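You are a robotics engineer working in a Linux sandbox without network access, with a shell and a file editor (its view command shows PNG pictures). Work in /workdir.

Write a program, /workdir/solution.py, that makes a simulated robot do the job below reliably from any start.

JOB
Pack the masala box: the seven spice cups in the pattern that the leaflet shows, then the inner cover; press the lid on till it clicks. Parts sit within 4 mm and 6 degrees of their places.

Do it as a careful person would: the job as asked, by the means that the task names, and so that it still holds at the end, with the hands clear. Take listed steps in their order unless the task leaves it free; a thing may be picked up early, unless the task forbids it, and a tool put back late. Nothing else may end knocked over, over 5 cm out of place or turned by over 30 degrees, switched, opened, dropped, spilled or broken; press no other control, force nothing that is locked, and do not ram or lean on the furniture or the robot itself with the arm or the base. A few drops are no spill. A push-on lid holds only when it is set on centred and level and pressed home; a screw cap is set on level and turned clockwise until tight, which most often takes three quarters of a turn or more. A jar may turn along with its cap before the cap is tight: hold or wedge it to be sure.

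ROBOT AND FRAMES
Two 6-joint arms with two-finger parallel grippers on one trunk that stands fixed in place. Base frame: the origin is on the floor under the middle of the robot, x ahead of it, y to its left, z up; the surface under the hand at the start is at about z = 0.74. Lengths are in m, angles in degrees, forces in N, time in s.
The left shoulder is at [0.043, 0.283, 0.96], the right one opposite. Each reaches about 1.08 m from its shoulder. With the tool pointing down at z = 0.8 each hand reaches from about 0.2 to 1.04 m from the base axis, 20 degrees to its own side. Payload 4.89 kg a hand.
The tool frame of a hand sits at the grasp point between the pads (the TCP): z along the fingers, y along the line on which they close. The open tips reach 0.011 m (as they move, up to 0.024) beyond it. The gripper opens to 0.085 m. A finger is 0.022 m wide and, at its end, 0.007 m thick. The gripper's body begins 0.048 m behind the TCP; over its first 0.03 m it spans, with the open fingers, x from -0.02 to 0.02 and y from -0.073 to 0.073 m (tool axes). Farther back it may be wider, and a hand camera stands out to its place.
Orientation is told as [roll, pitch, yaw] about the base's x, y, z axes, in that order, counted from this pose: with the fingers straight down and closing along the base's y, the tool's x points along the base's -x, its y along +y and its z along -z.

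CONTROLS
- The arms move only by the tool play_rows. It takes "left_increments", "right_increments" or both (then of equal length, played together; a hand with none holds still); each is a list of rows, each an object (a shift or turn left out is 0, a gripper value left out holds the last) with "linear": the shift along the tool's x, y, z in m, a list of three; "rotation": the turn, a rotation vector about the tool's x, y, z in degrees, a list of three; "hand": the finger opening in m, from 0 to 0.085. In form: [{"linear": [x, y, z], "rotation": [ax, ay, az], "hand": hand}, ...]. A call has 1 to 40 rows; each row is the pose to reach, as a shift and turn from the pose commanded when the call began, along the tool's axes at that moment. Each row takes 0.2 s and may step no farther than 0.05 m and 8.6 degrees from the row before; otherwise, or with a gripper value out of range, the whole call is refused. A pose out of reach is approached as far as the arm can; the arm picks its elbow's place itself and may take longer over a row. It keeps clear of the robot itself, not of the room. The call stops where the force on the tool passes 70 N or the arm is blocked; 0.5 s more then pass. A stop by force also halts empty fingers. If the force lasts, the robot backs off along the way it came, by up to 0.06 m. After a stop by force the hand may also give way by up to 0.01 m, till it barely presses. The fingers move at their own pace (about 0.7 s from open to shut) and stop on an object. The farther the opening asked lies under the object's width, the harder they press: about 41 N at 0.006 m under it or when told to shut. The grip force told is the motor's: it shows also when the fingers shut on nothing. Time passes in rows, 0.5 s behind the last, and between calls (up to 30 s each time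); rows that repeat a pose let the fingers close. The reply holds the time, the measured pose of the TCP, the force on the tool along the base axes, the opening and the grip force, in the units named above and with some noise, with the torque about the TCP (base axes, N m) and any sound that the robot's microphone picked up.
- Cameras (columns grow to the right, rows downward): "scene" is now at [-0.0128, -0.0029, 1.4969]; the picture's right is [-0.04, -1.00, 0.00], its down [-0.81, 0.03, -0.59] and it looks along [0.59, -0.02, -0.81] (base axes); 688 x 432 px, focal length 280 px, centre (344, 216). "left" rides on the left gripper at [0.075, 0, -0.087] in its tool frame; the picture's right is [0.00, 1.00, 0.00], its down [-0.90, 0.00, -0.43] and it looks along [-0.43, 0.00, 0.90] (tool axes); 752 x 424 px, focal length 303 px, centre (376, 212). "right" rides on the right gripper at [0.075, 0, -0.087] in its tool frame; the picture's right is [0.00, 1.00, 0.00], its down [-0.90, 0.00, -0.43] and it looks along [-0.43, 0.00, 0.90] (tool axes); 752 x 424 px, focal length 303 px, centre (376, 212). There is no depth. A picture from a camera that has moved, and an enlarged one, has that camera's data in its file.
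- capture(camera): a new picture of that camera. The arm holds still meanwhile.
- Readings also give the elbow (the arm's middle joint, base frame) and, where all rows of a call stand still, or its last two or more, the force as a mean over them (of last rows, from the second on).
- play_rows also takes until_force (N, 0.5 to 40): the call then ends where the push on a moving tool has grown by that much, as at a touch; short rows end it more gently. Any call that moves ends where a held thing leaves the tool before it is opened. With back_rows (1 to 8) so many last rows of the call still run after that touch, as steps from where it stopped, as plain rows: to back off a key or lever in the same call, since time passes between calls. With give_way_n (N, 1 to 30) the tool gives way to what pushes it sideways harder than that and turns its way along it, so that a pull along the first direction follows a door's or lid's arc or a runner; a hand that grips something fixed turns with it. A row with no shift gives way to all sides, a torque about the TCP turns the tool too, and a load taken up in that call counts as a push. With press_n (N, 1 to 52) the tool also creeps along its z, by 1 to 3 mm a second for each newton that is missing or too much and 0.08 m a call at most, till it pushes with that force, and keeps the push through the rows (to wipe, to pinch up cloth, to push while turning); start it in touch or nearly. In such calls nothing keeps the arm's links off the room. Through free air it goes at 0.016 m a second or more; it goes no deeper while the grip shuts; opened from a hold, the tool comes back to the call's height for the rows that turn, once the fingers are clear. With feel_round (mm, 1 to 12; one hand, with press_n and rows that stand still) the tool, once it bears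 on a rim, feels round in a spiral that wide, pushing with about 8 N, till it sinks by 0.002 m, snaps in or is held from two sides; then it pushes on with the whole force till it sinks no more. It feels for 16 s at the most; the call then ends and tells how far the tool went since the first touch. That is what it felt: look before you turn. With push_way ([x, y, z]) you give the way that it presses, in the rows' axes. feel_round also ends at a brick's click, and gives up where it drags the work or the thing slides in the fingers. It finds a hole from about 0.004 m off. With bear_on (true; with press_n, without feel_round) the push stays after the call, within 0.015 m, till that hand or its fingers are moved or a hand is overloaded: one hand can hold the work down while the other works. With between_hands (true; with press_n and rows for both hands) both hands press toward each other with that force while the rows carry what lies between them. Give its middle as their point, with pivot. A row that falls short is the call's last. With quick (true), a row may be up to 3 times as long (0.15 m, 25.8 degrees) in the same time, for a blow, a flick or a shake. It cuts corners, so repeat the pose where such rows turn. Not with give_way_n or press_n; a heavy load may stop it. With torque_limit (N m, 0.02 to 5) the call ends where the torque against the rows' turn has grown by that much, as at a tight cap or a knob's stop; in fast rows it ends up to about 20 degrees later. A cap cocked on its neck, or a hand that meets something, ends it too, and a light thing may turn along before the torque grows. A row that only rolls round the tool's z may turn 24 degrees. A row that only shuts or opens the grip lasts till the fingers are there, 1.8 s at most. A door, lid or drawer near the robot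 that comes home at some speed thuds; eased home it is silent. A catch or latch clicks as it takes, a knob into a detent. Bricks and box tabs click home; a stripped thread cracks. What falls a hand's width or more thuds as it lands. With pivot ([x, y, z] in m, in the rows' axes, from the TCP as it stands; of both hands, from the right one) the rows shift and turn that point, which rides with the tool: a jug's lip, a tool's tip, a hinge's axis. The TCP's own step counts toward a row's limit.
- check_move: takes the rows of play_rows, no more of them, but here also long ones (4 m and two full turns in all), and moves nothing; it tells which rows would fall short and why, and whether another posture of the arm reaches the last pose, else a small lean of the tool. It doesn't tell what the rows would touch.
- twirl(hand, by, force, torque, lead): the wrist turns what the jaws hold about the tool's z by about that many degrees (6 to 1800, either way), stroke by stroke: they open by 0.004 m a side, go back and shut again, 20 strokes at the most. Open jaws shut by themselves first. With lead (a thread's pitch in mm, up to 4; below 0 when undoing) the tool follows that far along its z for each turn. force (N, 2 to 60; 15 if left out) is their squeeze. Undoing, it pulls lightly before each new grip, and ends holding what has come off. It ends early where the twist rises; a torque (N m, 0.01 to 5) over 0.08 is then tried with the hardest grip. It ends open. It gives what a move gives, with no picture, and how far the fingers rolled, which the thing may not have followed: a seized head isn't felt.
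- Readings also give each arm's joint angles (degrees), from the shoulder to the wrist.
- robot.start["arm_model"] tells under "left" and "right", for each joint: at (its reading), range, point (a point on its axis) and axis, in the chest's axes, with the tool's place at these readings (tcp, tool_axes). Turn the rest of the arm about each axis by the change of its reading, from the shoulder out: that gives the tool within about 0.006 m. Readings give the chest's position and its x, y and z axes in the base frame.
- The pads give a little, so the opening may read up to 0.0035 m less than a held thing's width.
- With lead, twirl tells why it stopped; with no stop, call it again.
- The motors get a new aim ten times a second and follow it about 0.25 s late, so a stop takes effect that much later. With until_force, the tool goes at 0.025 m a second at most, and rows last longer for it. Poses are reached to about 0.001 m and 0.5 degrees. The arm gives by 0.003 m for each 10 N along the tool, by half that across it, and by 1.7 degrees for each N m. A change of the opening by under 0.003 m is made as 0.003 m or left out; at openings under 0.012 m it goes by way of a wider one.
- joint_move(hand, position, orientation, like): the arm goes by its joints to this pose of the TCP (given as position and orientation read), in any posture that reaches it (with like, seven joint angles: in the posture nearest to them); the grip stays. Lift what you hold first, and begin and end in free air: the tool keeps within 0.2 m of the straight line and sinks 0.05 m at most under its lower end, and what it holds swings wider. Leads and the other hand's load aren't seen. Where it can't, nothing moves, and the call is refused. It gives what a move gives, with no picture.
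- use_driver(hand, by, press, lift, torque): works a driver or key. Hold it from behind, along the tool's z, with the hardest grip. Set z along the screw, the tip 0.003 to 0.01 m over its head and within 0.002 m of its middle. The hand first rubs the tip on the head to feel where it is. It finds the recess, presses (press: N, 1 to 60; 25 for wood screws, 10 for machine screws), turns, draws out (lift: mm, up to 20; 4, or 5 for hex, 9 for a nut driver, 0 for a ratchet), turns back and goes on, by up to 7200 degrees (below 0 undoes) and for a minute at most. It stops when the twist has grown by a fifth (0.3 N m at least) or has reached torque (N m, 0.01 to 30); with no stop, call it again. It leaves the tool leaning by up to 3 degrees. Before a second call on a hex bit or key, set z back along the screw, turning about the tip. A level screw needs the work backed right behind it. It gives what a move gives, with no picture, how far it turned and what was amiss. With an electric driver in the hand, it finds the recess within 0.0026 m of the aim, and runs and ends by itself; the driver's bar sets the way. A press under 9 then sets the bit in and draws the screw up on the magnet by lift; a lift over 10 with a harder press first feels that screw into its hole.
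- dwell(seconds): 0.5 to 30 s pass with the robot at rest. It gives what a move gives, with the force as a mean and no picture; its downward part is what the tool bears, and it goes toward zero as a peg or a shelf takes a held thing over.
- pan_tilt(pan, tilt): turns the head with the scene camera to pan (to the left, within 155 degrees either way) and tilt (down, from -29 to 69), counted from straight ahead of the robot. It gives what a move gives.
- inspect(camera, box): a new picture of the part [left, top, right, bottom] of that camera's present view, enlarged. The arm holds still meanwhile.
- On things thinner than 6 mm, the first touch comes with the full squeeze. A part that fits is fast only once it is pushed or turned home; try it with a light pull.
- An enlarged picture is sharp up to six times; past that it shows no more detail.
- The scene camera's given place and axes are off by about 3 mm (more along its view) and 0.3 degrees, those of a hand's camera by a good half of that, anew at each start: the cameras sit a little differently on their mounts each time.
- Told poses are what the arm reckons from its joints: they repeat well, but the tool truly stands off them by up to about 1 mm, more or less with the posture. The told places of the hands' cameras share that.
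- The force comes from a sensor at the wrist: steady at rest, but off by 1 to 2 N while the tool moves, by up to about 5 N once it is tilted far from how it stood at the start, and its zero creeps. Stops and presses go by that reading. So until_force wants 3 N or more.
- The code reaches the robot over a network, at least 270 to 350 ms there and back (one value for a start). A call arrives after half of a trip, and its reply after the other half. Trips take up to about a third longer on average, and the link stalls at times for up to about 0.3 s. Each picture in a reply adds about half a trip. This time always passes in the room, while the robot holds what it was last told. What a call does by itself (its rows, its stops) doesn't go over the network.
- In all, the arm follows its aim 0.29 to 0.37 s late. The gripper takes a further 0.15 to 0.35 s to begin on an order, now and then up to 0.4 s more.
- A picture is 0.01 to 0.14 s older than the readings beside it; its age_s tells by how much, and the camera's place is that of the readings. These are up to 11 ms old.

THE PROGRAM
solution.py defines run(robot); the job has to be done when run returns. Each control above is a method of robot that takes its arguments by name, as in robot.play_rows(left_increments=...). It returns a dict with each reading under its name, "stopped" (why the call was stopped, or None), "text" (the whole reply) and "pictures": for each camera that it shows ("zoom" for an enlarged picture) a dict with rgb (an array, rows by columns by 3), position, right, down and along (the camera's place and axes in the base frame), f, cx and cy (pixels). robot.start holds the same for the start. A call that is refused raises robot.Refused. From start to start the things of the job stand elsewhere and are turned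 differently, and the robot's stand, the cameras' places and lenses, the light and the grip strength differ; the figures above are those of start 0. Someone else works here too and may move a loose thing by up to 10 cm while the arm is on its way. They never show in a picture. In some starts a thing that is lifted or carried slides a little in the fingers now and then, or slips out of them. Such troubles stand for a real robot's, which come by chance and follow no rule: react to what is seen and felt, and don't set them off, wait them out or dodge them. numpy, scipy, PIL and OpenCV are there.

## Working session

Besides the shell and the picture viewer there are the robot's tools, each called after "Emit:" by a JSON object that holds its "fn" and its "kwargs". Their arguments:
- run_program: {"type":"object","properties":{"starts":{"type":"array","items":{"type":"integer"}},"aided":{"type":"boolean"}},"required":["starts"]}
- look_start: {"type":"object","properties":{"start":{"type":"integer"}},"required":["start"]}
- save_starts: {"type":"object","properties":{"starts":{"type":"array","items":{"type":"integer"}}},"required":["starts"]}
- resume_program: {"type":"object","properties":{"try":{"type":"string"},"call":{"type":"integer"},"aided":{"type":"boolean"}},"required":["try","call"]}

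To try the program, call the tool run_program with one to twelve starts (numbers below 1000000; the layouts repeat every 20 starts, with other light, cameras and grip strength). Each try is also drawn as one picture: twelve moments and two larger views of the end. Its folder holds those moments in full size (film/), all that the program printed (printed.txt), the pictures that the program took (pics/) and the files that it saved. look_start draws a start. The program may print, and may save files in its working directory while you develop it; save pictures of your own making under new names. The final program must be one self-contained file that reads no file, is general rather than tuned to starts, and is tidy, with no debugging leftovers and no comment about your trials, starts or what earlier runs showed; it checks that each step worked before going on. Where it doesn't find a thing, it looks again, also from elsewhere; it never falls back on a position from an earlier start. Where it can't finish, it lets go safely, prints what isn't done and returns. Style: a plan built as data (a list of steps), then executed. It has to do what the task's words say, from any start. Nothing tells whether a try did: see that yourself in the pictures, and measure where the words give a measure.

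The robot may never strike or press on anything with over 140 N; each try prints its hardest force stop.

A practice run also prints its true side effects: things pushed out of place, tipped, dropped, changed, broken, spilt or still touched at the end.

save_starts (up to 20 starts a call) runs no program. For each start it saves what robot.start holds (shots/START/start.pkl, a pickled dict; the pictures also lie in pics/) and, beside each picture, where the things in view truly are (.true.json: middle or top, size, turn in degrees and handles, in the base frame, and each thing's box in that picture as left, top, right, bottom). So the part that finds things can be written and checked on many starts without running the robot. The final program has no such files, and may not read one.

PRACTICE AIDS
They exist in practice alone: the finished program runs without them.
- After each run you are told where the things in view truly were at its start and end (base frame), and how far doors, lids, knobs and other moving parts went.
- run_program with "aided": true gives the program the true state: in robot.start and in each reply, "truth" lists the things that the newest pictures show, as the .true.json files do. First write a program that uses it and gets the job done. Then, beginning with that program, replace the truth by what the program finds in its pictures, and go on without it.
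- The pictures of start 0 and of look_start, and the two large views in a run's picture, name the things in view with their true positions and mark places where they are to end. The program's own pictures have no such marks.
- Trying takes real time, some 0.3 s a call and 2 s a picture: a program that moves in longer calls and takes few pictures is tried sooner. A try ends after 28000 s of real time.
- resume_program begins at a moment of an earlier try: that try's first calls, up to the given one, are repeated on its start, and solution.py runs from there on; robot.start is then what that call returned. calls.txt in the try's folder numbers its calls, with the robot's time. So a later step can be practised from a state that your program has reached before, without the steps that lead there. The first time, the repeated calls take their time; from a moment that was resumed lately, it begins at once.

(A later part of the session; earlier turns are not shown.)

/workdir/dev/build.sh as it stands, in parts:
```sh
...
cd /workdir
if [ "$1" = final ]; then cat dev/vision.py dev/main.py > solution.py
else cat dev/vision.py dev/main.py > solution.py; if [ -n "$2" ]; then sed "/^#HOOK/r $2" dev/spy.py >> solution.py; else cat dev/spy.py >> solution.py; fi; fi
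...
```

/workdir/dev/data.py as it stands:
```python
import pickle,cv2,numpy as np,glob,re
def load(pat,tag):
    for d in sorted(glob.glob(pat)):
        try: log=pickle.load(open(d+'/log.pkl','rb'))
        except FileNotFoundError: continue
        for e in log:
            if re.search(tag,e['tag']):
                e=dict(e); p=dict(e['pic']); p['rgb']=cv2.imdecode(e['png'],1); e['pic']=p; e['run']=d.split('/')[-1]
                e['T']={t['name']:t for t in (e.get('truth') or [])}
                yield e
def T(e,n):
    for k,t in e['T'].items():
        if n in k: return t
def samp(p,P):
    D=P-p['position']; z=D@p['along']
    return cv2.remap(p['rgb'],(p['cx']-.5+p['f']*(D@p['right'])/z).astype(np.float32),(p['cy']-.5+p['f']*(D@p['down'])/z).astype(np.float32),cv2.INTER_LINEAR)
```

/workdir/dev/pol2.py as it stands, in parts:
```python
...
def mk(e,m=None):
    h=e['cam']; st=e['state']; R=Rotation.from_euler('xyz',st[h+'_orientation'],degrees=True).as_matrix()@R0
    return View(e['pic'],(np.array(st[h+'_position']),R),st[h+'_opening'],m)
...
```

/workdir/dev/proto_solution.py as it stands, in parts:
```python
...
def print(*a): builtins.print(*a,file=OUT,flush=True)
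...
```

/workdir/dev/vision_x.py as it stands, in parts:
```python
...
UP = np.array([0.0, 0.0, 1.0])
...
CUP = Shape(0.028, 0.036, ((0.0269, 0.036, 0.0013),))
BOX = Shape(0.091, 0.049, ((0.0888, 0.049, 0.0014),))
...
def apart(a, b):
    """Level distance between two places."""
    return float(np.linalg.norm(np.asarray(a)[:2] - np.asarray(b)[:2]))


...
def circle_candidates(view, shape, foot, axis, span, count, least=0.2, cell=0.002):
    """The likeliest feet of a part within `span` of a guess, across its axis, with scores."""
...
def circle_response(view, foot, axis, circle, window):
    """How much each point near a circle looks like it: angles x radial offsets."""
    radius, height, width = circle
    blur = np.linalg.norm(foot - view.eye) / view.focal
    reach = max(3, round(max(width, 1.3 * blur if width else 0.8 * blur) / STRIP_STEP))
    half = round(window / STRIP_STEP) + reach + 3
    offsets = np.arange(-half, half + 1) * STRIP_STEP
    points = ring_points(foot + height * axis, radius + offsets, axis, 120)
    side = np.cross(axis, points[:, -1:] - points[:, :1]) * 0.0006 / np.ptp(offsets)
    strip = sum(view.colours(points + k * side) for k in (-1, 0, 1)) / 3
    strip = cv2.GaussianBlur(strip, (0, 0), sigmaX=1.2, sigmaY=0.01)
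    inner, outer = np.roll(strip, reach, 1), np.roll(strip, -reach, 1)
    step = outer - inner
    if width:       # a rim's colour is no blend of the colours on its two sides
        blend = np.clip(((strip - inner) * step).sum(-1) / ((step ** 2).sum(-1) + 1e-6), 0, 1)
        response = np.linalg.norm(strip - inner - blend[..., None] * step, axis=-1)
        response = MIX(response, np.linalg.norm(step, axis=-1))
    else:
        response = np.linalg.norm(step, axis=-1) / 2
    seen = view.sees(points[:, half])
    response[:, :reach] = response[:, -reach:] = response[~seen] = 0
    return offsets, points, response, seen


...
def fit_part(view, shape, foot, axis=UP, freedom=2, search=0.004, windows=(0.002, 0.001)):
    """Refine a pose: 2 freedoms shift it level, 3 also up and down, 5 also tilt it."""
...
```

```bash
cd /workdir && cat dev/spy.py dev/o.sh dev/t8.py dev/t9.py; ls dev runs | head -150
```

```text
# ======== development wrapper (not part of the final program) ========
import pickle as _pickle, builtins as _bi, sys as _sys, traceback as _tb, time as _time
_OUT = open("out.txt", "w")
np.set_printoptions(precision=1, suppress=True, linewidth=200)
def _log(*a): _bi.print(*a, file=_OUT, flush=True)
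class _Spy:
    def __init__(s, robot):
        s._r = robot; s.start = robot.start; s.Refused = robot.Refused; s.T = {}; s.log = []; s.n = 0; s.t = 0; s.state = dict(robot.start); s.first = {}
        s._truth(robot.start)
    def _truth(s, rep):
        for t in rep.get("truth") or []:
            o = s.T.get(t["name"]); s.T[t["name"]] = t
            busy = [h.load for h in getattr(s, "job").hands if h.load] if "job" in s.__dict__ else []
            if o and np.linalg.norm(np.subtract(o["centre"], t["centre"])) > 0.015 and not busy:
                _log("   ~moved", t["name"], o["centre"], t["centre"], o["yaw"], t["yaw"], t["tilt"])
    def __getattr__(s, name):
        def call(**kw):
            s.n += 1
            rep = getattr(s._r, name)(**kw); s._truth(rep); s.t = rep.get("time_s", s.t)
            s.state.update({k: v for k, v in rep.items() if k.startswith(("left", "right"))})
            f = _sys._getframe(1); st = []
            while f and len(st) < 5: st.append(f.f_code.co_name); f = f.f_back
            tag = "<".join(x for x in st if x not in ("look", "play", "succeeds", "carry_out", "run", "wrapped"))
            extra = [l for l in rep["text"].split("\n") if not l.startswith(("left", "right", "chest", "head", "time", "taken"))]
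            if name == "play_rows" and (extra or "until_force" in kw or "press_n" in kw):
                h = "left" if "left_increments" in kw else "right"
                _log(f"   #{s.n} {s.t}s {tag}", rep[h + "_position"], rep[h + "_orientation"], "F", rep[h + "_wrist_force"], "M", rep[h + "_wrist_torque"], rep[h + "_opening"], [e[:70] for e in extra])
            for k, pic in (rep.get("pictures") or {}).items():
                s.log.append(dict(tag=f"{s.n} {tag}", cam=kw.get("camera", k), pic={a: b for a, b in pic.items() if a != "rgb"}, png=cv2.imencode(".jpg", pic["rgb"], [1, 97])[1], truth=rep.get("truth"), state={k: v for k, v in s.state.items() if k.startswith(("left", "right"))}, mounts={h.name: (h.mount, h.table) for h in s.job.hands}))
            return rep
        return call
    def true(s, foot, shape):
        key = {CUP: "cup", BOX: "round masala", COVER: "inner cover", LID: "domed"}[shape]
        c = [t for n, t in s.T.items() if key in n]
        return min(c, key=lambda t: apart(t["centre"], foot)) if c else None
_run, _find, _succeeds, _Job = run, find_part, succeeds, Job
def find_part(view, shape, guesses, span, taken=(), held=False):
    t0 = _time.process_time(); fit = _find(view, shape, guesses, span, taken, held); t = _SPY.true(guesses[0][0] if fit is None else fit.foot, shape)
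    nm = {CUP: "cup", BOX: "box", COVER: "cover", LID: "lid"}[shape]
    msg = "NONE" if fit is None else f"sup {fit.support:.2f} at {np.round(fit.foot, 4).tolist()} tilt {fit.tilt:.1f}"
    if t and fit: msg += f" err {(fit.foot + fit.axis * shape.height / 2 - t['centre']) * 1e3} true tilt {t['tilt']}"
    _log(f"      see #{_SPY.n} {nm}{' held' if held else ''} {msg} {_time.process_time() - t0:.1f}s")
    return fit
def succeeds(robot, text, action, *arguments):
    _log(f"STEP #{_SPY.n} {_SPY.t}s", text)
    def wrapped(*a):
        try: action(*a)
        except (Trouble, robot.Refused) as e: _log("TROUBLE", text, e); raise
    ok = _succeeds(robot, text, wrapped, *arguments)
    job = _SPY.job
    if "gauge" in text: _log("   mount", arguments[0].mount * 1e3, round(arguments[0].table, 4))
    if "cup no" in text and ok:
        c = arguments[0]; _log("   PLACED", (c.foot - job.box.foot - c.seat) * 1e3, (_SPY.true(c.foot, CUP) or {}).get("name"))
    return ok
_match = match_to_print
def match_to_print(printed, spices):
    m = _match(printed, spices); st = lambda c: (np.array(c) - np.mean(c, 0)) / (np.array(c) - np.mean(c, 0)).std()
    G = colour_gaps(st(printed), st(spices))[:, m]
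    _log("   MATCH", m, "margin %.2f %d %d" % min((G[i, j] + G[j, i] - G[i, i] - G[j, j], i, j) for i in range(7) for j in range(i)))
    return m
class Job(_Job):
    def __init__(s, robot): super().__init__(robot); robot.job = s
def _hook(robot): pass
#HOOK
def run(robot):
    global _SPY
    _SPY = _Spy(robot)
    try: _hook(_SPY); _run(_SPY)
    except Exception: _log(_tb.format_exc()); raise
    finally:
        _pickle.dump(_SPY.log, open("log.pkl", "wb"))
        if _SPY.T:
            B = np.array(_SPY.true((0, 0), BOX)["centre"])
            want = dict(chilli=0, coriander=-60, cumin=-120, cardamom=180, salt=120, mustard=60, turmeric=None, white=None, domed=None)
            res = []
            for k, a in want.items():
                t = [t for n, t in _SPY.T.items() if n.startswith(k)][0]
                res.append(f"{k[:4]} {apart(t['centre'], B[:2] + (0 if a is None else 0.058 * heading(a))) * 1e3:.1f}/{t['tilt']}")
            _log("RESULT", *res, t["foot_top_z"])
#!/bin/bash
# o.sh RUNPREFIX : short report
for d in /workdir/runs/$1*; do echo "== $(basename $d) $(tail -1 $d/calls.txt)"; grep -h "TROUBLE\|~moved\|RESULT\|MATCH\|mount\|left the tool\|Error\|thud" $d/out.txt | cut -c1-190; echo "   placed:" $(grep -h PLACED $d/out.txt | sed 's/PLACED//; s/[a-z].*//'); done
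import sys; sys.path.insert(0,'dev')
from pol2 import *
import vision
from multiprocessing import Pool
np.set_printoptions(precision=2,suppress=True,linewidth=200)
def work(d):
    rows=[]; seen=set()
    for e in load(d,r'^\d+ (visit<pick|pack|visit<check)'):
        if e['cam']=='scene': continue
        v=mk(e,e['mounts'][e['cam']][0]); tab=e['mounts'][e['cam']][1]; tp=v.tool[0]
        cups={n:np.array(t['centre'])-0.018*UP for n,t in e['T'].items() if 'cup' in n}
        if not cups: continue
        n0=min(cups,key=lambda n:apart(cups[n],tp))
        if apart(cups[n0],tp)>0.05: continue
        key=(e['cam'],tuple(np.round(tp,2)),round(v.opening,2),round(float(v.tool[1][0,1]),1),len([c for c in cups.values() if c[2]>0.742]))
        if key in seen: continue
        seen.add(key)
        z=tab+(0.004 if cups[n0][2]>0.742 else 0)
        for c,s in circle_candidates(v,CUP,np.append(tp[:2],z),UP,(0.1,0.1),14):
            f=fit_part(v,CUP,c); n=min(cups,key=lambda n:apart(cups[n],f.foot)); dd=apart(cups[n],f.foot)
            true=dd<0.004
            if true and (abs(cups[n][2]-z)>0.002 or (n!=n0 and 'check' not in e['tag'])): continue
            if not true and any(apart(cups[m],f.foot)<0.04 for m in cups if m!=n0): continue
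            rows.append((true,s,f.support,*((f.foot-cups[n])[:2]*1e3),n[:4],z>0.742,e['run'],e['tag'][:12],e['cam'],dd))
    return rows
if __name__=='__main__':
    R=sum(Pool(2).map(work,sorted(sum([glob.glob('runs/'+p) for p in sys.argv[1:]],[]))),[])
    pickle.dump(R,open('view/t8.pkl','wb'))
    best={}
    for r in R:
        if r[0]:
            k=(r[5],r[7],r[8]); best[k]=max(best.get(k,r),r,key=lambda r:r[2])
    Tr=list(best.values()); F=[r for r in R if not r[0]]
    for n in sorted({r[5] for r in Tr}):
        for ib in (False,True):
            a=np.array([r[1:5] for r in Tr if r[5]==n and r[6]==ib]); print(n,ib,len(a),'min',a.min(0)[:2],'mean',a.mean(0),'sd',a.std(0)[2:])
    for w in (0,0.5,1):
        q=lambda r:r[2]+w*r[1]
        print('w',w,'true',[(round(q(r),2),r[5]) for r in sorted(Tr,key=q)[:5]],'false',[(round(q(r),2),r[5],round(r[-1]*1e3)) for r in sorted(F,key=q)[-5:]],len(F))
import sys; sys.path.insert(0,'dev')
from data import *
import vision_x as V; from vision_x import *
from multiprocessing import Pool
np.set_printoptions(precision=2,suppress=True,linewidth=200)
R0=np.diag([-1.,1.,-1.])
def mk(e,m=None):
    h=e['cam']; st=e['state']; R=Rotation.from_euler('xyz',st[h+'_orientation'],degrees=True).as_matrix()@R0
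    return View(e['pic'],(np.array(st[h+'_position']),R),st[h+'_opening'],m)
VAR={'ridge':lambda r,s:r,'sum.1':lambda r,s:r+.1*s,'sum.2':lambda r,s:r+.2*s,'sum.35':lambda r,s:r+.35*s,'sum.5':lambda r,s:r+.5*s,'hyp.25':lambda r,s:np.hypot(r,.25*s),'hyp.5':lambda r,s:np.hypot(r,.5*s)}
def work(d):
    rows=[]; seen=set(); rng=np.random.default_rng(0)
    for e in load(d,r'^\d+ (visit<pick|pack|visit<check|see_load|visit<pack)'):
        if e['cam']=='scene': continue
        v=mk(e,e['mounts'][e['cam']][0]); tab=e['mounts'][e['cam']][1]; tp=v.tool[0]
        cups={n:np.array(t['centre'])-0.018*UP for n,t in e['T'].items() if 'cup' in n}
        key=(e['tag'].split()[1][:6],e['cam'],tuple(np.round(tp,2)),round(v.opening,2),round(float(v.tool[1][0,1]),1),len([c for c in cups.values() if c[2]>0.742]))
        if key in seen: continue
        seen.add(key); jobs=[]
        b=T(e,'round masala'); 
        covered=any(T(e,n) and apart(T(e,n)['centre'],b['centre'])<0.1 for n in ('domed',)) or T(e,'inner') and T(e,'inner')['foot_top_z'][0]>0.79 if b else True
        if b and apart(b['centre'],tp)<0.07 and not covered: jobs.append(('box'+('H' if 'see_load' in e['tag'] else ''),BOX,np.array([*b['centre'][:2],tab]),3))
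        if 'see_load' not in e['tag'] and 'visit<pack' not in e['tag'] and not (T(e,'inner') and b and apart(T(e,'inner')['centre'],b['centre'])<0.1):
            for n,c in cups.items():
                if apart(c,tp)<(0.07 if 'check' in e['tag'] else 0.02): jobs.append((n[:4],CUP,np.array([*c[:2],tab+(0.004 if c[2]>0.742 else 0)]),2))
        for n,sh,c,fr in jobs:
            c0=c+[*rng.uniform(-.0015,.0015,2),0]
            for k,m in VAR.items():
                V.MIX=m; f=fit_part(v,sh,c0,freedom=fr); rows.append((k,n,e['run']+e['cam'],*((f.foot-c)*1e3),f.support))
    return rows
if __name__=='__main__':
    R=sum(Pool(2).map(work,sorted(sum([glob.glob('runs/'+p) for p in sys.argv[1:]],[]))),[])
    for k in VAR:
        Q=[r for r in R if r[0]==k]; off={g:np.median([r[3:5] for r in Q if r[2]==g],0) for g in {r[2] for r in Q}}
        out=[]
        for n in sorted({r[1] for r in Q}):
            a=np.array([[np.linalg.norm(np.subtract(r[3:5],off[r[2]])),r[6]] for r in Q if r[1]==n]); out.append(f"{n} {np.sqrt((a[:,0]**2).mean()):.2f}/{a[:,0].max():.1f}/{a[:,1].min()*100:.0f}")
        print(k.ljust(7),*out)
dev:
build.sh
data.py
e1.py
e2.py
leaf.py
lib0.py
logm.py
main.py
mont.py
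o.sh
pol.py
pol2.py
pol3.py
pol4.py
proto_solution.py
rect.py
spy.py
survey.py
t1.py
t2.py
t3.py
t4.py
t5.py
t6.py
t7.py
t8.py
t9.py
v0.py
vision.py
vision_x.py

runs:
002_start1
003_start0
004_start0
005_start0
006_start0
007_start0
008_start10
008_start11
008_start12
008_start15
008_start16
008_start4
009_start0
010_start0
011_start0
012_start0
013_start0
014_start0
015_start0
015_start1
015_start10
015_start4
```

```bash
cd /workdir && python3 - <<'E'
s=open('dev/vision.py').read()
old='''    step = outer - inner
    if width:       # a rim's colour is no blend of the colours on its two sides
        blend = np.clip(((strip - inner) * step).sum(-1) / ((step ** 2).sum(-1) + 1e-6), 0, 1)
        response = np.linalg.norm(strip - inner - blend[..., None] * step, axis=-1)
    else:
        response = np.linalg.norm(step, axis=-1) / 2
'''
new='''    step = outer - inner
    response = np.linalg.norm(step, axis=-1) / 2
    if width:       # a rim's colour is no blend of the colours on its two sides
        blend = np.clip(((strip - inner) * step).sum(-1) / ((step ** 2).sum(-1) + 1e-6), 0, 1)
        ridge = np.linalg.norm(strip - inner - blend[..., None] * step, axis=-1)
        response = ridge + 0.4 * response
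'''
assert old in s
open('dev/vision.py','w').write(s.replace(old,new))
E
grep -n "MIX" -B6 -A3 dev/vision_x.py | head -40; python3 dev/t8.py '014*' '015*'; cat dev/t6.py; cat dev/data.py dev/pol2.py
```

```text
164-        found.append((feet[best], float(score[best])))
165-        score[np.hypot(u - u[best], v - v[best]) < 0.012] = 0
166-    return found
167-
168-
169-STRIP_STEP = 0.0002
170:MIX = lambda r, s: r
171-BAND = 0.0004
172-
173-
--
184-    strip = cv2.GaussianBlur(strip, (0, 0), sigmaX=1.2, sigmaY=0.01)
185-    inner, outer = np.roll(strip, reach, 1), np.roll(strip, -reach, 1)
186-    step = outer - inner
187-    if width:       # a rim's colour is no blend of the colours on its two sides
188-        blend = np.clip(((strip - inner) * step).sum(-1) / ((step ** 2).sum(-1) + 1e-6), 0, 1)
189-        response = np.linalg.norm(strip - inner - blend[..., None] * step, axis=-1)
190:        response = MIX(response, np.linalg.norm(step, axis=-1))
191-    else:
192-        response = np.linalg.norm(step, axis=-1) / 2
193-    seen = view.sees(points[:, half])
card False 5 min [0.8  0.89] mean [ 0.83  0.95 -0.74 -0.37] sd [0.74 0.16]
card True 13 min [0.55 0.82] mean [ 0.66  0.9  -0.23 -0.27] sd [0.77 0.45]
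chil False 4 min [0.88 0.89] mean [ 0.88  0.92 -0.49 -0.07] sd [0.33 0.34]
chil True 8 min [0.69 0.9 ] mean [ 0.79  0.97 -0.3  -0.3 ] sd [0.35 0.39]
cori False 5 min [0.77 0.9 ] mean [ 0.79  0.94 -0.74 -0.36] sd [0.61 0.36]
cori True 10 min [0.54 0.71] mean [ 0.6   0.88 -0.6  -0.26] sd [0.52 0.28]
cumi False 5 min [0.86 0.87] mean [ 0.87  0.92 -0.16  0.26] sd [0.15 0.68]
cumi True 12 min [0.6  0.89] mean [0.75 0.96 0.13 0.35] sd [0.64 0.68]
must False 4 min [0.88 0.8 ] mean [ 0.9   0.89 -0.67 -0.01] sd [0.67 0.53]
must True 13 min [0.61 0.85] mean [ 0.77  0.96 -0.05 -0.03] sd [0.75 0.88]
salt False 5 min [0.81 0.86] mean [0.85 0.91 0.29 0.26] sd [0.4 0.7]
salt True 15 min [0.57 0.57] mean [ 0.82  0.75 -0.7  -0.12] sd [0.64 0.65]
turm False 4 min [0.84 0.86] mean [ 0.89  0.92 -0.81 -0.24] sd [0.51 0.41]
turm True 15 min [0.35 0.76] mean [ 0.64  0.85 -0.73  0.04] sd [0.52 0.91]
w 0 true [(0.57, 'salt'), (0.61, 'salt'), (0.66, 'salt'), (0.66, 'salt'), (0.67, 'salt')] false [(0.62, 'cori', 8), (0.63, 'salt', 8), (0.63, 'salt', 7), (0.65, 'salt', 53), (0.67, 'salt', 8)] 543
w 0.5 true [(0.92, 'salt'), (0.94, 'salt'), (0.98, 'turm'), (1.0, 'cori'), (1.04, 'turm')] false [(0.89, 'salt', 7), (0.89, 'salt', 7), (0.91, 'cumi', 48), (0.93, 'salt', 5), (0.96, 'salt', 8)] 543
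w 1 true [(1.15, 'turm'), (1.22, 'salt'), (1.27, 'salt'), (1.28, 'cori'), (1.29, 'turm')] false [(1.19, 'must', 7), (1.2, 'cumi', 48), (1.22, 'salt', 7), (1.25, 'salt', 8), (1.27, 'salt', 5)] 543
import sys; sys.path.insert(0,'dev')
from data import *; from vision import *
import time
for run in ('4','10','11','12','15','16'):
    E=list(load('runs/008_start'+run,'tile|overview')); v=View(stitch([e['pic'] for e in E[2:]])); TT={}
    for e in E: TT.update(e['T'])
    def who(p):
        d,n=min((apart(p,t['centre']),n) for n,t in TT.items()); return f"{n.split()[0][:4]}{d*1e3:.0f}" if d<0.1 else f"?({p[0]:.2f},{p[1]:.2f})"
    t0=time.time()
    for nm,sh,k in (('cup',CUP,10),('box',BOX,4),('cov',COVER,3),('lid',LID,3)):
        C=circle_candidates(v,sh,WORK_MIDDLE,UP,WORK_SPAN,k)
        F=[fit_part(v,sh,c) for c,s in C]
        print(run,nm,' '.join(f"{who(f.foot)}:{s*100:.0f}/{f.support*100:.0f}" for f,(c,s) in zip(F,C)))
    print(round(time.time()-t0,1))
import pickle,cv2,numpy as np,glob,re
def load(pat,tag):
    for d in sorted(glob.glob(pat)):
        try: log=pickle.load(open(d+'/log.pkl','rb'))
        except FileNotFoundError: continue
        for e in log:
            if re.search(tag,e['tag']):
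                e=dict(e); p=dict(e['pic']); p['rgb']=cv2.imdecode(e['png'],1); e['pic']=p; e['run']=d.split('/')[-1]
                e['T']={t['name']:t for t in (e.get('truth') or [])}
                yield e
def T(e,n):
    for k,t in e['T'].items():
        if n in k: return t
def samp(p,P):
    D=P-p['position']; z=D@p['along']
    return cv2.remap(p['rgb'],(p['cx']-.5+p['f']*(D@p['right'])/z).astype(np.float32),(p['cy']-.5+p['f']*(D@p['down'])/z).astype(np.float32),cv2.INTER_LINEAR)
import sys; sys.path.insert(0,'dev')
from data import *; from vision import *
R0=np.diag([-1.,1.,-1.])
def mk(e,m=None):
    h=e['cam']; st=e['state']; R=Rotation.from_euler('xyz',st[h+'_orientation'],degrees=True).as_matrix()@R0
    return View(e['pic'],(np.array(st[h+'_position']),R),st[h+'_opening'],m)
if __name__=='__main__':
  L=[]
  for e in list(load('runs/012_start0','gauge'))[:8]+list(load('runs/008_start1[12]','calib'))[::4]:
    if e['cam']=='scene': continue
    v=mk(e); c=np.array([*T(e,'round masala')['centre'][:2],0.74]); f=fit_part(v,BOX,c,freedom=3)
    print(e['run'],e['tag'],e['cam'],np.round((f.foot-c)*1e3,1),round(f.support,2))
    P=ring_points(f.foot+0.049*UP,0.0888+np.arange(-0.005,0.005,0.0001),count=720).transpose(1,0,2)
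    im=(v.colours(P)**2*255).astype(np.uint8); im[50,::12]=(0,255,255)
    mk_,_=circle_marks(v,BOX,f.foot,UP,0.001)
    for r in mk_:
        p=v.eye+r[:3]*(f.foot[2]+0.049-v.eye[2])/r[2]-f.foot; a=np.degrees(np.arctan2(p[1],p[0]))%360
        cv2.circle(im,(int(a*2),int(round((np.hypot(*p[:2])-0.0838)/0.0001))),1,(255,0,255),-1)
    L.append(np.pad(im,((0,4),(0,6),(0,0)),constant_values=255))
  cv2.imwrite('view/a.png',np.vstack([np.hstack(L[i:i+2]) for i in range(0,len(L)-1,2)])[:,:,::-1])
```

```bash
cd /workdir && cat > dev/t10.py <<'E'
import sys; sys.path.insert(0,'dev')
from pol2 import *
R=pickle.load(open('view/t8.pkl','rb'))
S=[r for r in R if r[5]=='salt' and r[-1]<0.012]
keys=sorted({(r[7],r[8]) for r in S})
for k in keys:
    print(k,[(round(r[1],2),round(r[2],2),round(r[-1]*1e3,1)) for r in S if (r[7],r[8])==k])
E
python3 dev/t10.py
```

```text
('014_start0', '195 visit<ch') [(0.88, 0.85, 0.8)]
('014_start0', '197 visit<pi') [(0.69, 0.57, 1.6)]
('014_start0', '209 pack<che') [(0.7, 0.7, 1.7)]
('014_start0', '212 visit<pi') [(0.76, 0.67, 0.2), (0.58, 0.67, 8.3), (0.51, 0.63, 6.6), (0.39, 0.63, 7.9), (0.36, 0.61, 7.4)]
('014_start0', '228 pack<che') [(0.86, 0.66, 0.9), (0.57, 0.66, 1.5), (0.47, 0.46, 9.6), (0.36, 0.54, 10.7), (0.33, 0.54, 11.8)]
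('014_start0', '80 visit<pic') [(0.86, 0.93, 1.4), (0.68, 0.59, 5.1), (0.6, 0.5, 8.6), (0.58, 0.57, 7.4), (0.52, 0.52, 10.1), (0.43, 0.48, 10.0), (0.27, 0.41, 10.3), (0.26, 0.47, 11.1)]
('014_start0', '94 pack') [(0.9, 0.66, 1.3), (0.54, 0.53, 5.1), (0.51, 0.54, 8.0), (0.3, 0.55, 10.6), (0.29, 0.56, 4.2)]
('015_start0', '146 visit<ch') [(0.85, 0.92, 1.6)]
('015_start0', '83 visit<pic') [(0.86, 0.91, 1.1), (0.68, 0.46, 5.3), (0.63, 0.55, 8.5), (0.59, 0.58, 7.0), (0.49, 0.46, 10.2), (0.39, 0.44, 10.7), (0.28, 0.46, 10.0), (0.24, 0.49, 11.2)]
('015_start0', '97 pack') [(0.88, 0.61, 1.2), (0.57, 0.49, 5.3), (0.43, 0.48, 8.0), (0.36, 0.55, 9.8), (0.31, 0.58, 6.1), (0.29, 0.39, 11.3)]
('015_start1', '148 visit<ch') [(0.9, 0.93, 1.0)]
('015_start1', '81 visit<pic') [(0.88, 0.86, 0.3), (0.47, 0.44, 5.6), (0.4, 0.47, 8.1), (0.36, 0.51, 5.9), (0.32, 0.48, 8.9), (0.26, 0.4, 8.7)]
('015_start1', '95 pack') [(0.82, 0.68, 0.5), (0.47, 0.46, 7.1), (0.44, 0.54, 9.3), (0.39, 0.47, 5.8), (0.34, 0.47, 6.8), (0.29, 0.51, 9.7)]
('015_start10', '104 pack') [(0.87, 0.7, 1.1), (0.58, 0.52, 6.6), (0.48, 0.45, 4.9), (0.41, 0.5, 7.3)]
('015_start10', '106 visit<pi') [(0.83, 0.82, 1.0), (0.5, 0.52, 7.6), (0.5, 0.47, 9.4), (0.38, 0.4, 11.4), (0.34, 0.59, 7.4)]
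('015_start10', '108 visit<pi') [(0.89, 0.82, 1.4), (0.5, 0.49, 2.0), (0.41, 0.59, 8.5), (0.38, 0.39, 9.5)]
('015_start10', '90 visit<pic') [(0.84, 0.92, 0.7), (0.66, 0.56, 7.2), (0.64, 0.4, 5.9), (0.53, 0.48, 8.3), (0.44, 0.49, 7.4), (0.38, 0.49, 8.6), (0.26, 0.42, 8.0)]
('015_start4', '142 visit<ch') [(0.89, 0.93, 0.2)]
('015_start4', '81 visit<pic') [(0.81, 0.91, 0.6), (0.62, 0.51, 9.5), (0.56, 0.58, 6.7), (0.41, 0.48, 6.5), (0.37, 0.44, 8.5), (0.24, 0.41, 9.8)]
('015_start4', '95 pack') [(0.83, 0.72, 0.3), (0.58, 0.57, 1.9), (0.43, 0.39, 6.7), (0.31, 0.59, 6.7), (0.3, 0.43, 8.4)]
```

```bash
cd /workdir && cat > dev/t11.py <<'E'
# true / false quality for held cups, near looks and the box
import sys; sys.path.insert(0,'dev')
from pol2 import *
from multiprocessing import Pool
np.set_printoptions(precision=2,suppress=True,linewidth=200)
def work(d):
    rows=[]; rng=np.random.default_rng(1); k=0
    for e in load(d,r'^\d+ '):
        if e['cam']=='scene' or not e['T']: continue
        k+=1
        v=mk(e,e['mounts'][e['cam']][0]); tab=e['mounts'][e['cam']][1]; tp=v.tool[0]
        cups={n:np.array(t['centre'])-0.018*UP for n,t in e['T'].items() if 'cup' in n}
        tag=e['tag'].split()[1]
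        near=[n for n in cups if apart(cups[n],tp)<0.006 and abs(tp[2]-cups[n][2]-0.06)<0.02]
        def best(shape,foot,span,fr):
            C=circle_candidates(v,shape,foot,UP,(span,span),3)
            F=[(s,fit_part(v,shape,c,freedom=fr)) for c,s in C]
            if shape is BOX: F=[(s,f) for s,f in F if abs(f.foot[2]-foot[2])<0.007]
            return max(F,key=lambda x:x[0]+x[1].support,default=None)
        if near:
            b=best(CUP,cups[near[0]]+[*rng.uniform(-.001,.001,2),0.001],0.008 if 'see_load' in tag else .004,3)
            rows.append(('heldT' if 'see_load' in tag else 'nearT',b[0] if b else 0,b[1].support if b else 0,apart(b[1].foot,cups[near[0]])*1e3 if b else 99,near[0][:4],e['run'],e['tag'][:14]))
        elif tp[2]<0.92 and v.opening<0.05:
            b=best(CUP,tp-0.054*UP,0.008,3)
            if b: rows.append(('heldF',b[0],b[1].support,0,'',e['run'],e['tag'][:14]))
        bx=T(e,'round masala'); lid=T(e,'domed')
        if bx and apart(bx['centre'],tp)<0.08 and not (lid and apart(lid['centre'],bx['centre'])<0.1) and not (T(e,'inner') and T(e,'inner')['foot_top_z'][0]>0.79):
            if k%2: continue
            c=np.array([*bx['centre'][:2],tab]); b=best(BOX,c,0.13,3)
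            rows.append(('boxT',b[0] if b else 0,b[1].support if b else 0,apart(b[1].foot,c)*1e3 if b else 99,'',e['run'],e['tag'][:14]))
        elif tp[2]<0.95 and (not bx or apart(bx['centre'],tp)>0.2) and k%2:
            b=best(BOX,np.append(tp[:2],tab),0.13,3)
            if b: rows.append(('boxF',b[0],b[1].support,apart(b[1].foot,bx['centre'])*1e3 if bx else 999,'',e['run'],e['tag'][:14]))
    return rows
if __name__=='__main__':
    R=sum(Pool(2).map(work,sorted(sum([glob.glob('runs/'+p) for p in sys.argv[1:]],[]))),[])
    for k in ('heldT','nearT','heldF','boxT','boxF'):
        Q=[r for r in R if r[0]==k and not (k=='boxF' and r[3]<5)]
        Q.sort(key=lambda r:(r[1]+r[2])*(1 if k[-1]=='T' else -1))
        print(k,len(Q),'maxerr',max([r[3] for r in Q],default=0))
        for r in Q[:5]: print('   ',np.array(r[1:4]),*r[4:])
E
python3 dev/t11.py '015*'; python3 dev/t6.py
```

```text
heldT 68 maxerr 2.8770109159421255
    [0.42 0.66 1.19] salt 015_start10 98 see_load<li
    [0.49 0.68 1.34] cori 015_start10 51 see_load<li
    [0.43 0.75 0.61] turm 015_start4 136 see_load<l
    [0.45 0.76 2.36] salt 015_start10 100 see_load<l
    [0.51 0.7  2.78] salt 015_start0 91 see_load<li
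nearT 25 maxerr 1.546982035307524
    [0.63 0.83 0.73] must 015_start4 100 pick<pack
    [0.59 0.87 1.07] cori 015_start10 45 pick<pack
    [0.61 0.88 0.88] cori 015_start1 34 pick<pack
    [0.66 0.87 0.3 ] cori 015_start4 34 pick<pack
    [0.62 0.93 0.63] card 015_start10 77 pick<pack
heldF 27 maxerr 0
    [0.34 0.76 0.  ]  015_start10 20 visit<pull<
    [0.37 0.66 0.  ]  015_start10 39 gauge
    [0.29 0.71 0.  ]  015_start1 28 gauge
    [0.36 0.47 0.  ]  015_start4 160 pack
    [0.23 0.58 0.  ]  015_start4 156 see_load<l
boxT 54 maxerr 2.0874894065324434
    [0.52 0.78 1.02]  015_start0 57 see_load<li
    [0.53 0.81 0.04]  015_start4 57 see_load<li
    [0.55 0.81 0.55]  015_start10 53 see_load<li
    [0.58 0.81 1.08]  015_start0 63 pack
    [0.59 0.81 0.46]  015_start4 63 pack
boxF 24 maxerr 571.4125366732427
    [  0.36   0.52 263.59]  015_start1 49 visit<pick<
    [  0.36   0.46 263.28]  015_start1 55 see_load<li
    [  0.22   0.52 236.18]  015_start1 117 pick<pack
    [  0.31   0.4  258.3 ]  015_start1 83 pick<pack
    [  0.25   0.43 228.87]  015_start4 167 pick<pack
4 cup turm5:92/92 chil5:90/91 salt7:90/89 must4:83/98 cumi7:80/90 cori7:78/72 card7:73/73 chil31:59/52 salt34:56/58 ?(1.08,-0.06):53/59
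4 box dome53:92/88 roun8:85/81 dome62:72/62 roun61:61/38
4 cov whit10:96/76 dome16:63/35 dome7:62/34
4 lid dome8:86/73 whit28:65/36 dome19:61/47
1.9
10 cup turm3:92/82 salt4:91/91 chil3:91/86 must3:89/96 cumi3:84/99 cori3:81/86 card2:78/88 cori25:58/65 turm29:56/62 card25:55/54
10 box dome45:93/83 roun2:82/84 dome54:77/57 roun54:63/35
10 cov whit2:97/82 dome12:64/24 dome17:63/32
10 lid dome3:89/88 whit18:66/28 dome16:65/28
1.6
11 cup salt5:92/83 chil5:91/95 turm7:91/71 must4:85/95 cumi6:85/75 card6:82/85 cori6:77/59 must19:68/55 salt20:66/71 chil18:61/57
11 box dome38:92/72 roun6:81/69 dome45:72/65 dome40:56/48
11 cov whit6:97/83 dome4:61/35 whit6:60/78
11 lid dome7:87/87 whit17:67/33 dome7:60/32
1.8
12 cup turm3:91/88 salt3:90/98 chil3:89/93 must2:87/98 cumi3:86/78 card5:80/73 cori3:74/80 chil27:64/57 salt25:55/42 must28:54/58
12 box dome42:91/86 roun4:82/86 dome50:77/52 roun52:59/39
12 cov whit4:97/77 whit12:65/24 dome13:63/31
12 lid dome2:89/90 whit20:65/20 dome17:63/22
1.8
15 cup turm8:92/88 chil5:92/76 salt3:90/77 cumi5:85/69 must9:83/71 cori16:81/77 card9:80/78 salt23:61/68 salt11:60/52 chil24:54/64
15 box dome35:88/68 roun7:80/66 dome44:67/66 roun42:64/51
15 cov whit13:95/46 dome5:61/35 whit9:60/37
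15 lid dome5:87/61 whit4:72/39 whit9:61/33
2.3
16 cup salt4:91/93 turm4:89/82 chil3:89/92 must5:85/89 cumi5:80/72 card4:78/91 cori4:75/90 salt19:67/46 roun30:65/33 salt12:59/51
16 box dome40:94/83 roun5:84/85 dome48:72/59 dome50:61/38
16 cov whit4:98/84 dome12:70/31 dome12:64/30
16 lid dome3:90/98 dome17:67/30 whit20:65/24
2.0
```

```bash
cd /workdir && for r in 015_start0 015_start4; do sed -n '/STEP.*lay the inner/,$p' runs/$r/out.txt | cut -c1-230; done; cat runs/015_start0/printed.txt | head
```

```text
STEP #148 308.7s lay the inner cover on the cups
      see #150 box sup 0.87 at [0.5985, -0.044, 0.74] tilt 0.0 err [-0.5  0.   0.5] true tilt 0 0.1s
      see #152 cover sup 0.99 at [0.6983, -0.2586, 0.7395] tilt 0.1 err [-0.7 -0.6 -0. ] true tilt 0 0.3s
      see #154 cover held sup 1.00 at [0.6982, -0.2587, 0.7393] tilt 0.2 err [-0.9 -0.7 -0.2] true tilt 0 0.1s
   #155 323.1s creep<pick<pack [0.6991, -0.258, 0.7687] [0.0, -0.2, 0.0] F [-0.2, -0.6, -0.2] M [0.09, -0.01, 0.02] 0.0396 []
      see #158 cover held sup 0.90 at [0.6977, -0.2579, 0.804] tilt 0.1 err [-1.3  0.2 -0.5] true tilt 0 0.1s
      see #160 cover held sup 0.95 at [0.5981, -0.0445, 0.8038] tilt 0.3 err [-0.9 -0.6 -0.7] true tilt 0 0.0s
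   #161 335.0s creep<set_in<pack [0.5995, -0.0443, 0.8088] [0.1, -0.1, -0.1] F [0.4, -0.1, -0.3] M [0.01, 0.09, 0.0] 0.018 ['stopped in row 14 (right hand): the force on the tool changed by as mu']
      see #164 box sup 0.95 at [0.5983, -0.0441, 0.7398] tilt 0.0 err [-0.7 -0.1  0.3] true tilt 0 0.1s
      see #164 cover sup 0.98 at [0.5987, -0.0445, 0.7795] tilt 0.2 err [-1.4 -0.5  0. ] true tilt 0 0.3s
STEP #164 338.7s set the lid on
      see #167 box sup 0.98 at [0.5996, -0.0424, 0.7404] tilt 0.0 err [0.6 1.6 0.9] true tilt 0 0.1s
      see #169 lid sup 0.99 at [0.694, 0.3324, 0.7404] tilt 0.5 err [0.2 1.4 0.4] true tilt 0 0.3s
      see #171 lid held sup 1.00 at [0.6938, 0.3324, 0.7405] tilt 0.3 err [-0.1  1.5  0.5] true tilt 0 0.1s
   #172 360.1s creep<pick<pack [0.6944, 0.3323, 0.7903] [0.0, -0.2, 0.0] F [-0.2, 0.1, 0.4] M [-0.04, -0.04, 0.01] 0.0504 []
      see #175 lid held sup 0.96 at [0.6935, 0.3327, 0.8044] tilt 0.6 err [-0.3  1.8  0.4] true tilt 1 0.1s
      see #177 lid held sup 0.96 at [0.5999, -0.0429, 0.8034] tilt 0.4 err [1.  1.1 0.4] true tilt 0 0.1s
   #178 372.7s creep<set_in<pack [0.5998, -0.0427, 0.8314] [0.0, -0.2, 0.0] F [-0.2, -0.3, 0.2] M [-0.03, 0.01, 0.01] 0.0275 ['stopped in row 14 (left hand): the force on the tool changed by as muc']
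   #179 374.3s set_opening<let_go<set_in<pack [0.5998, -0.0427, 0.8314] [0.0, -0.2, 0.0] F [-0.2, -0.3, 0.1] M [0.02, -0.03, 0.02] 0.0504 ['heard: snap']
      see #181 lid sup 0.90 at [0.5996, -0.0427, 0.7813] tilt 0.5 err [0.8 1.2 0.3] true tilt 0 0.2s
STEP #181 375.8s press the lid till it clicks
      see #184 lid sup 0.94 at [0.5981, -0.044, 0.781] tilt 0.2 err [-0.8 -0.  -0. ] true tilt 0 0.3s
   #186 390.1s creep<press_lid [0.598, -0.0437, 0.8507] [0.0, -0.1, -0.1] F [-0.2, -0.2, 0.4] M [0.07, 0.01, 0.01] 0.0 ['stopped in row 8 (right hand): the force on the tool changed by as muc']
   #187 392.2s press<press_lid [0.5981, -0.0436, 0.8506] [0.0, -0.1, -0.1] F [-6.0, -3.9, 26.4] M [0.0, 0.21, 0.01] 0.0 []
      see #190 lid sup 0.94 at [0.5983, -0.0439, 0.7812] tilt 0.1 err [-0.7  0.1  0.2] true tilt 0 0.2s
STEP #190 394.7s take the hands clear
RESULT chil 0.0/0 cori 0.2/0 cumi 1.2/0 card 1.4/0 salt 0.8/0 must 0.2/0 turm 0.0/0 whit 1.0/0 dome 0.0/0 [0.781, 0.827]
STEP #144 318.4s lay the inner cover on the cups
      see #146 box sup 0.93 at [0.7865, -0.0841, 0.7398] tilt 0.0 err [ 0.5 -0.1  0.3] true tilt 0 0.1s
      see #148 cover sup 0.99 at [0.9328, -0.4475, 0.7395] tilt 0.2 err [-0.1 -0.4 -0. ] true tilt 0 0.2s
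      see #150 cover held sup 1.00 at [0.933, -0.4471, 0.7394] tilt 0.2 err [ 0.  -0.1 -0.1] true tilt 0 0.1s
   #151 334.9s creep<pick<pack [0.9326, -0.447, 0.7683] [0.1, 0.1, 0.0] F [0.3, -0.1, 0.6] M [0.03, 0.04, 0.0] 0.04 []
      see #154 cover held sup 0.91 at [0.9327, -0.4475, 0.8041] tilt 0.4 err [-0.4  0.6 -0.4] true tilt 0 0.1s
      see #156 cover held sup 0.96 at [0.7872, -0.0836, 0.8037] tilt 0.4 err [ 0.3  0.4 -0.8] true tilt 1 0.1s
   #157 348.9s creep<set_in<pack [0.7871, -0.0838, 0.8087] [0.1, 0.3, -0.1] F [0.2, 0.1, 1.0] M [-0.03, 0.07, -0.01] 0.0179 ['stopped in row 14 (right hand): the force on the tool changed by as mu']
      see #160 box sup 0.96 at [0.7865, -0.0842, 0.7396] tilt 0.0 err [ 0.5 -0.2  0.1] true tilt 0 0.1s
      see #160 cover sup 1.00 at [0.7875, -0.0838, 0.7794] tilt 0.3 err [ 0.5  0.3 -0.1] true tilt 0 0.3s
STEP #160 352.4s set the lid on
      see #163 box sup 0.95 at [0.7865, -0.0834, 0.74] tilt 0.0 err [0.5 0.6 0.5] true tilt 0 0.1s
      see #165 lid sup 0.93 at [0.8641, 0.1343, 0.74] tilt 0.1 err [ 0.1  0.3 -0. ] true tilt 0 0.3s
      see #167 lid held sup 0.93 at [0.8641, 0.1347, 0.74] tilt 0.0 err [0.1 0.7 0. ] true tilt 0 0.1s
   #168 374.0s creep<pick<pack [0.8637, 0.1347, 0.79] [0.2, 0.0, -0.2] F [0.2, 0.8, 0.7] M [-0.1, 0.03, 0.02] 0.0501 []
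      see #171 lid held sup 0.98 at [0.8641, 0.1351, 0.8045] tilt 0.2 err [0.1 0.2 0.5] true tilt 0 0.1s
      see #173 lid held sup 0.93 at [0.7876, -0.0848, 0.8057] tilt 0.2 err [0.6 0.3 0.7] true tilt 0 0.1s
      see #175 lid held sup 0.94 at [0.7866, -0.0824, 0.8044] tilt 0.2 err [0.7 0.7 0.4] true tilt 0 0.1s
   #176 388.1s creep<set_in<pack [0.7861, -0.0832, 0.8315] [0.2, 0.0, 0.3] F [-0.2, 0.4, 0.7] M [-0.09, -0.09, 0.03] 0.028 ['stopped in row 14 (left hand): the force on the tool changed by as muc']
   #177 389.6s set_opening<let_go<set_in<pack [0.7861, -0.0833, 0.8315] [0.2, 0.0, 0.3] F [-0.8, 0.5, 0.5] M [-0.07, -0.1, 0.02] 0.0501 ['heard: snap']
      see #179 lid sup 0.85 at [0.7865, -0.0832, 0.7811] tilt 0.3 err [ 0.6 -0.2  0.1] true tilt 0 0.3s
STEP #179 391.2s press the lid till it clicks
      see #182 lid sup 0.90 at [0.7868, -0.0837, 0.7812] tilt 0.5 err [ 1.  -0.8  0.2] true tilt 0 0.3s
   #184 406.9s creep<press_lid [0.7868, -0.0838, 0.8508] [-0.1, 0.0, -0.1] F [-0.3, 0.0, 0.8] M [0.01, -0.01, 0.01] 0.0 ['stopped in row 8 (right hand): the force on the tool changed by as muc']
   #185 409.2s press<press_lid [0.7869, -0.0837, 0.8506] [-0.1, -0.1, -0.1] F [-6.8, -2.9, 28.5] M [-0.04, 0.2, -0.02] 0.0 []
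      see #188 lid sup 0.91 at [0.7868, -0.0836, 0.7813] tilt 0.5 err [ 1.  -0.6  0.3] true tilt 0 0.3s
STEP #188 411.7s take the hands clear
RESULT chil 2.2/0 cori 0.2/0 cumi 0.2/0 card 1.0/0 salt 0.8/0 must 0.8/0 turm 0.0/0 whit 1.0/0 dome 1.4/0 [0.781, 0.827]
The box is packed and its lid has clicked home.
```

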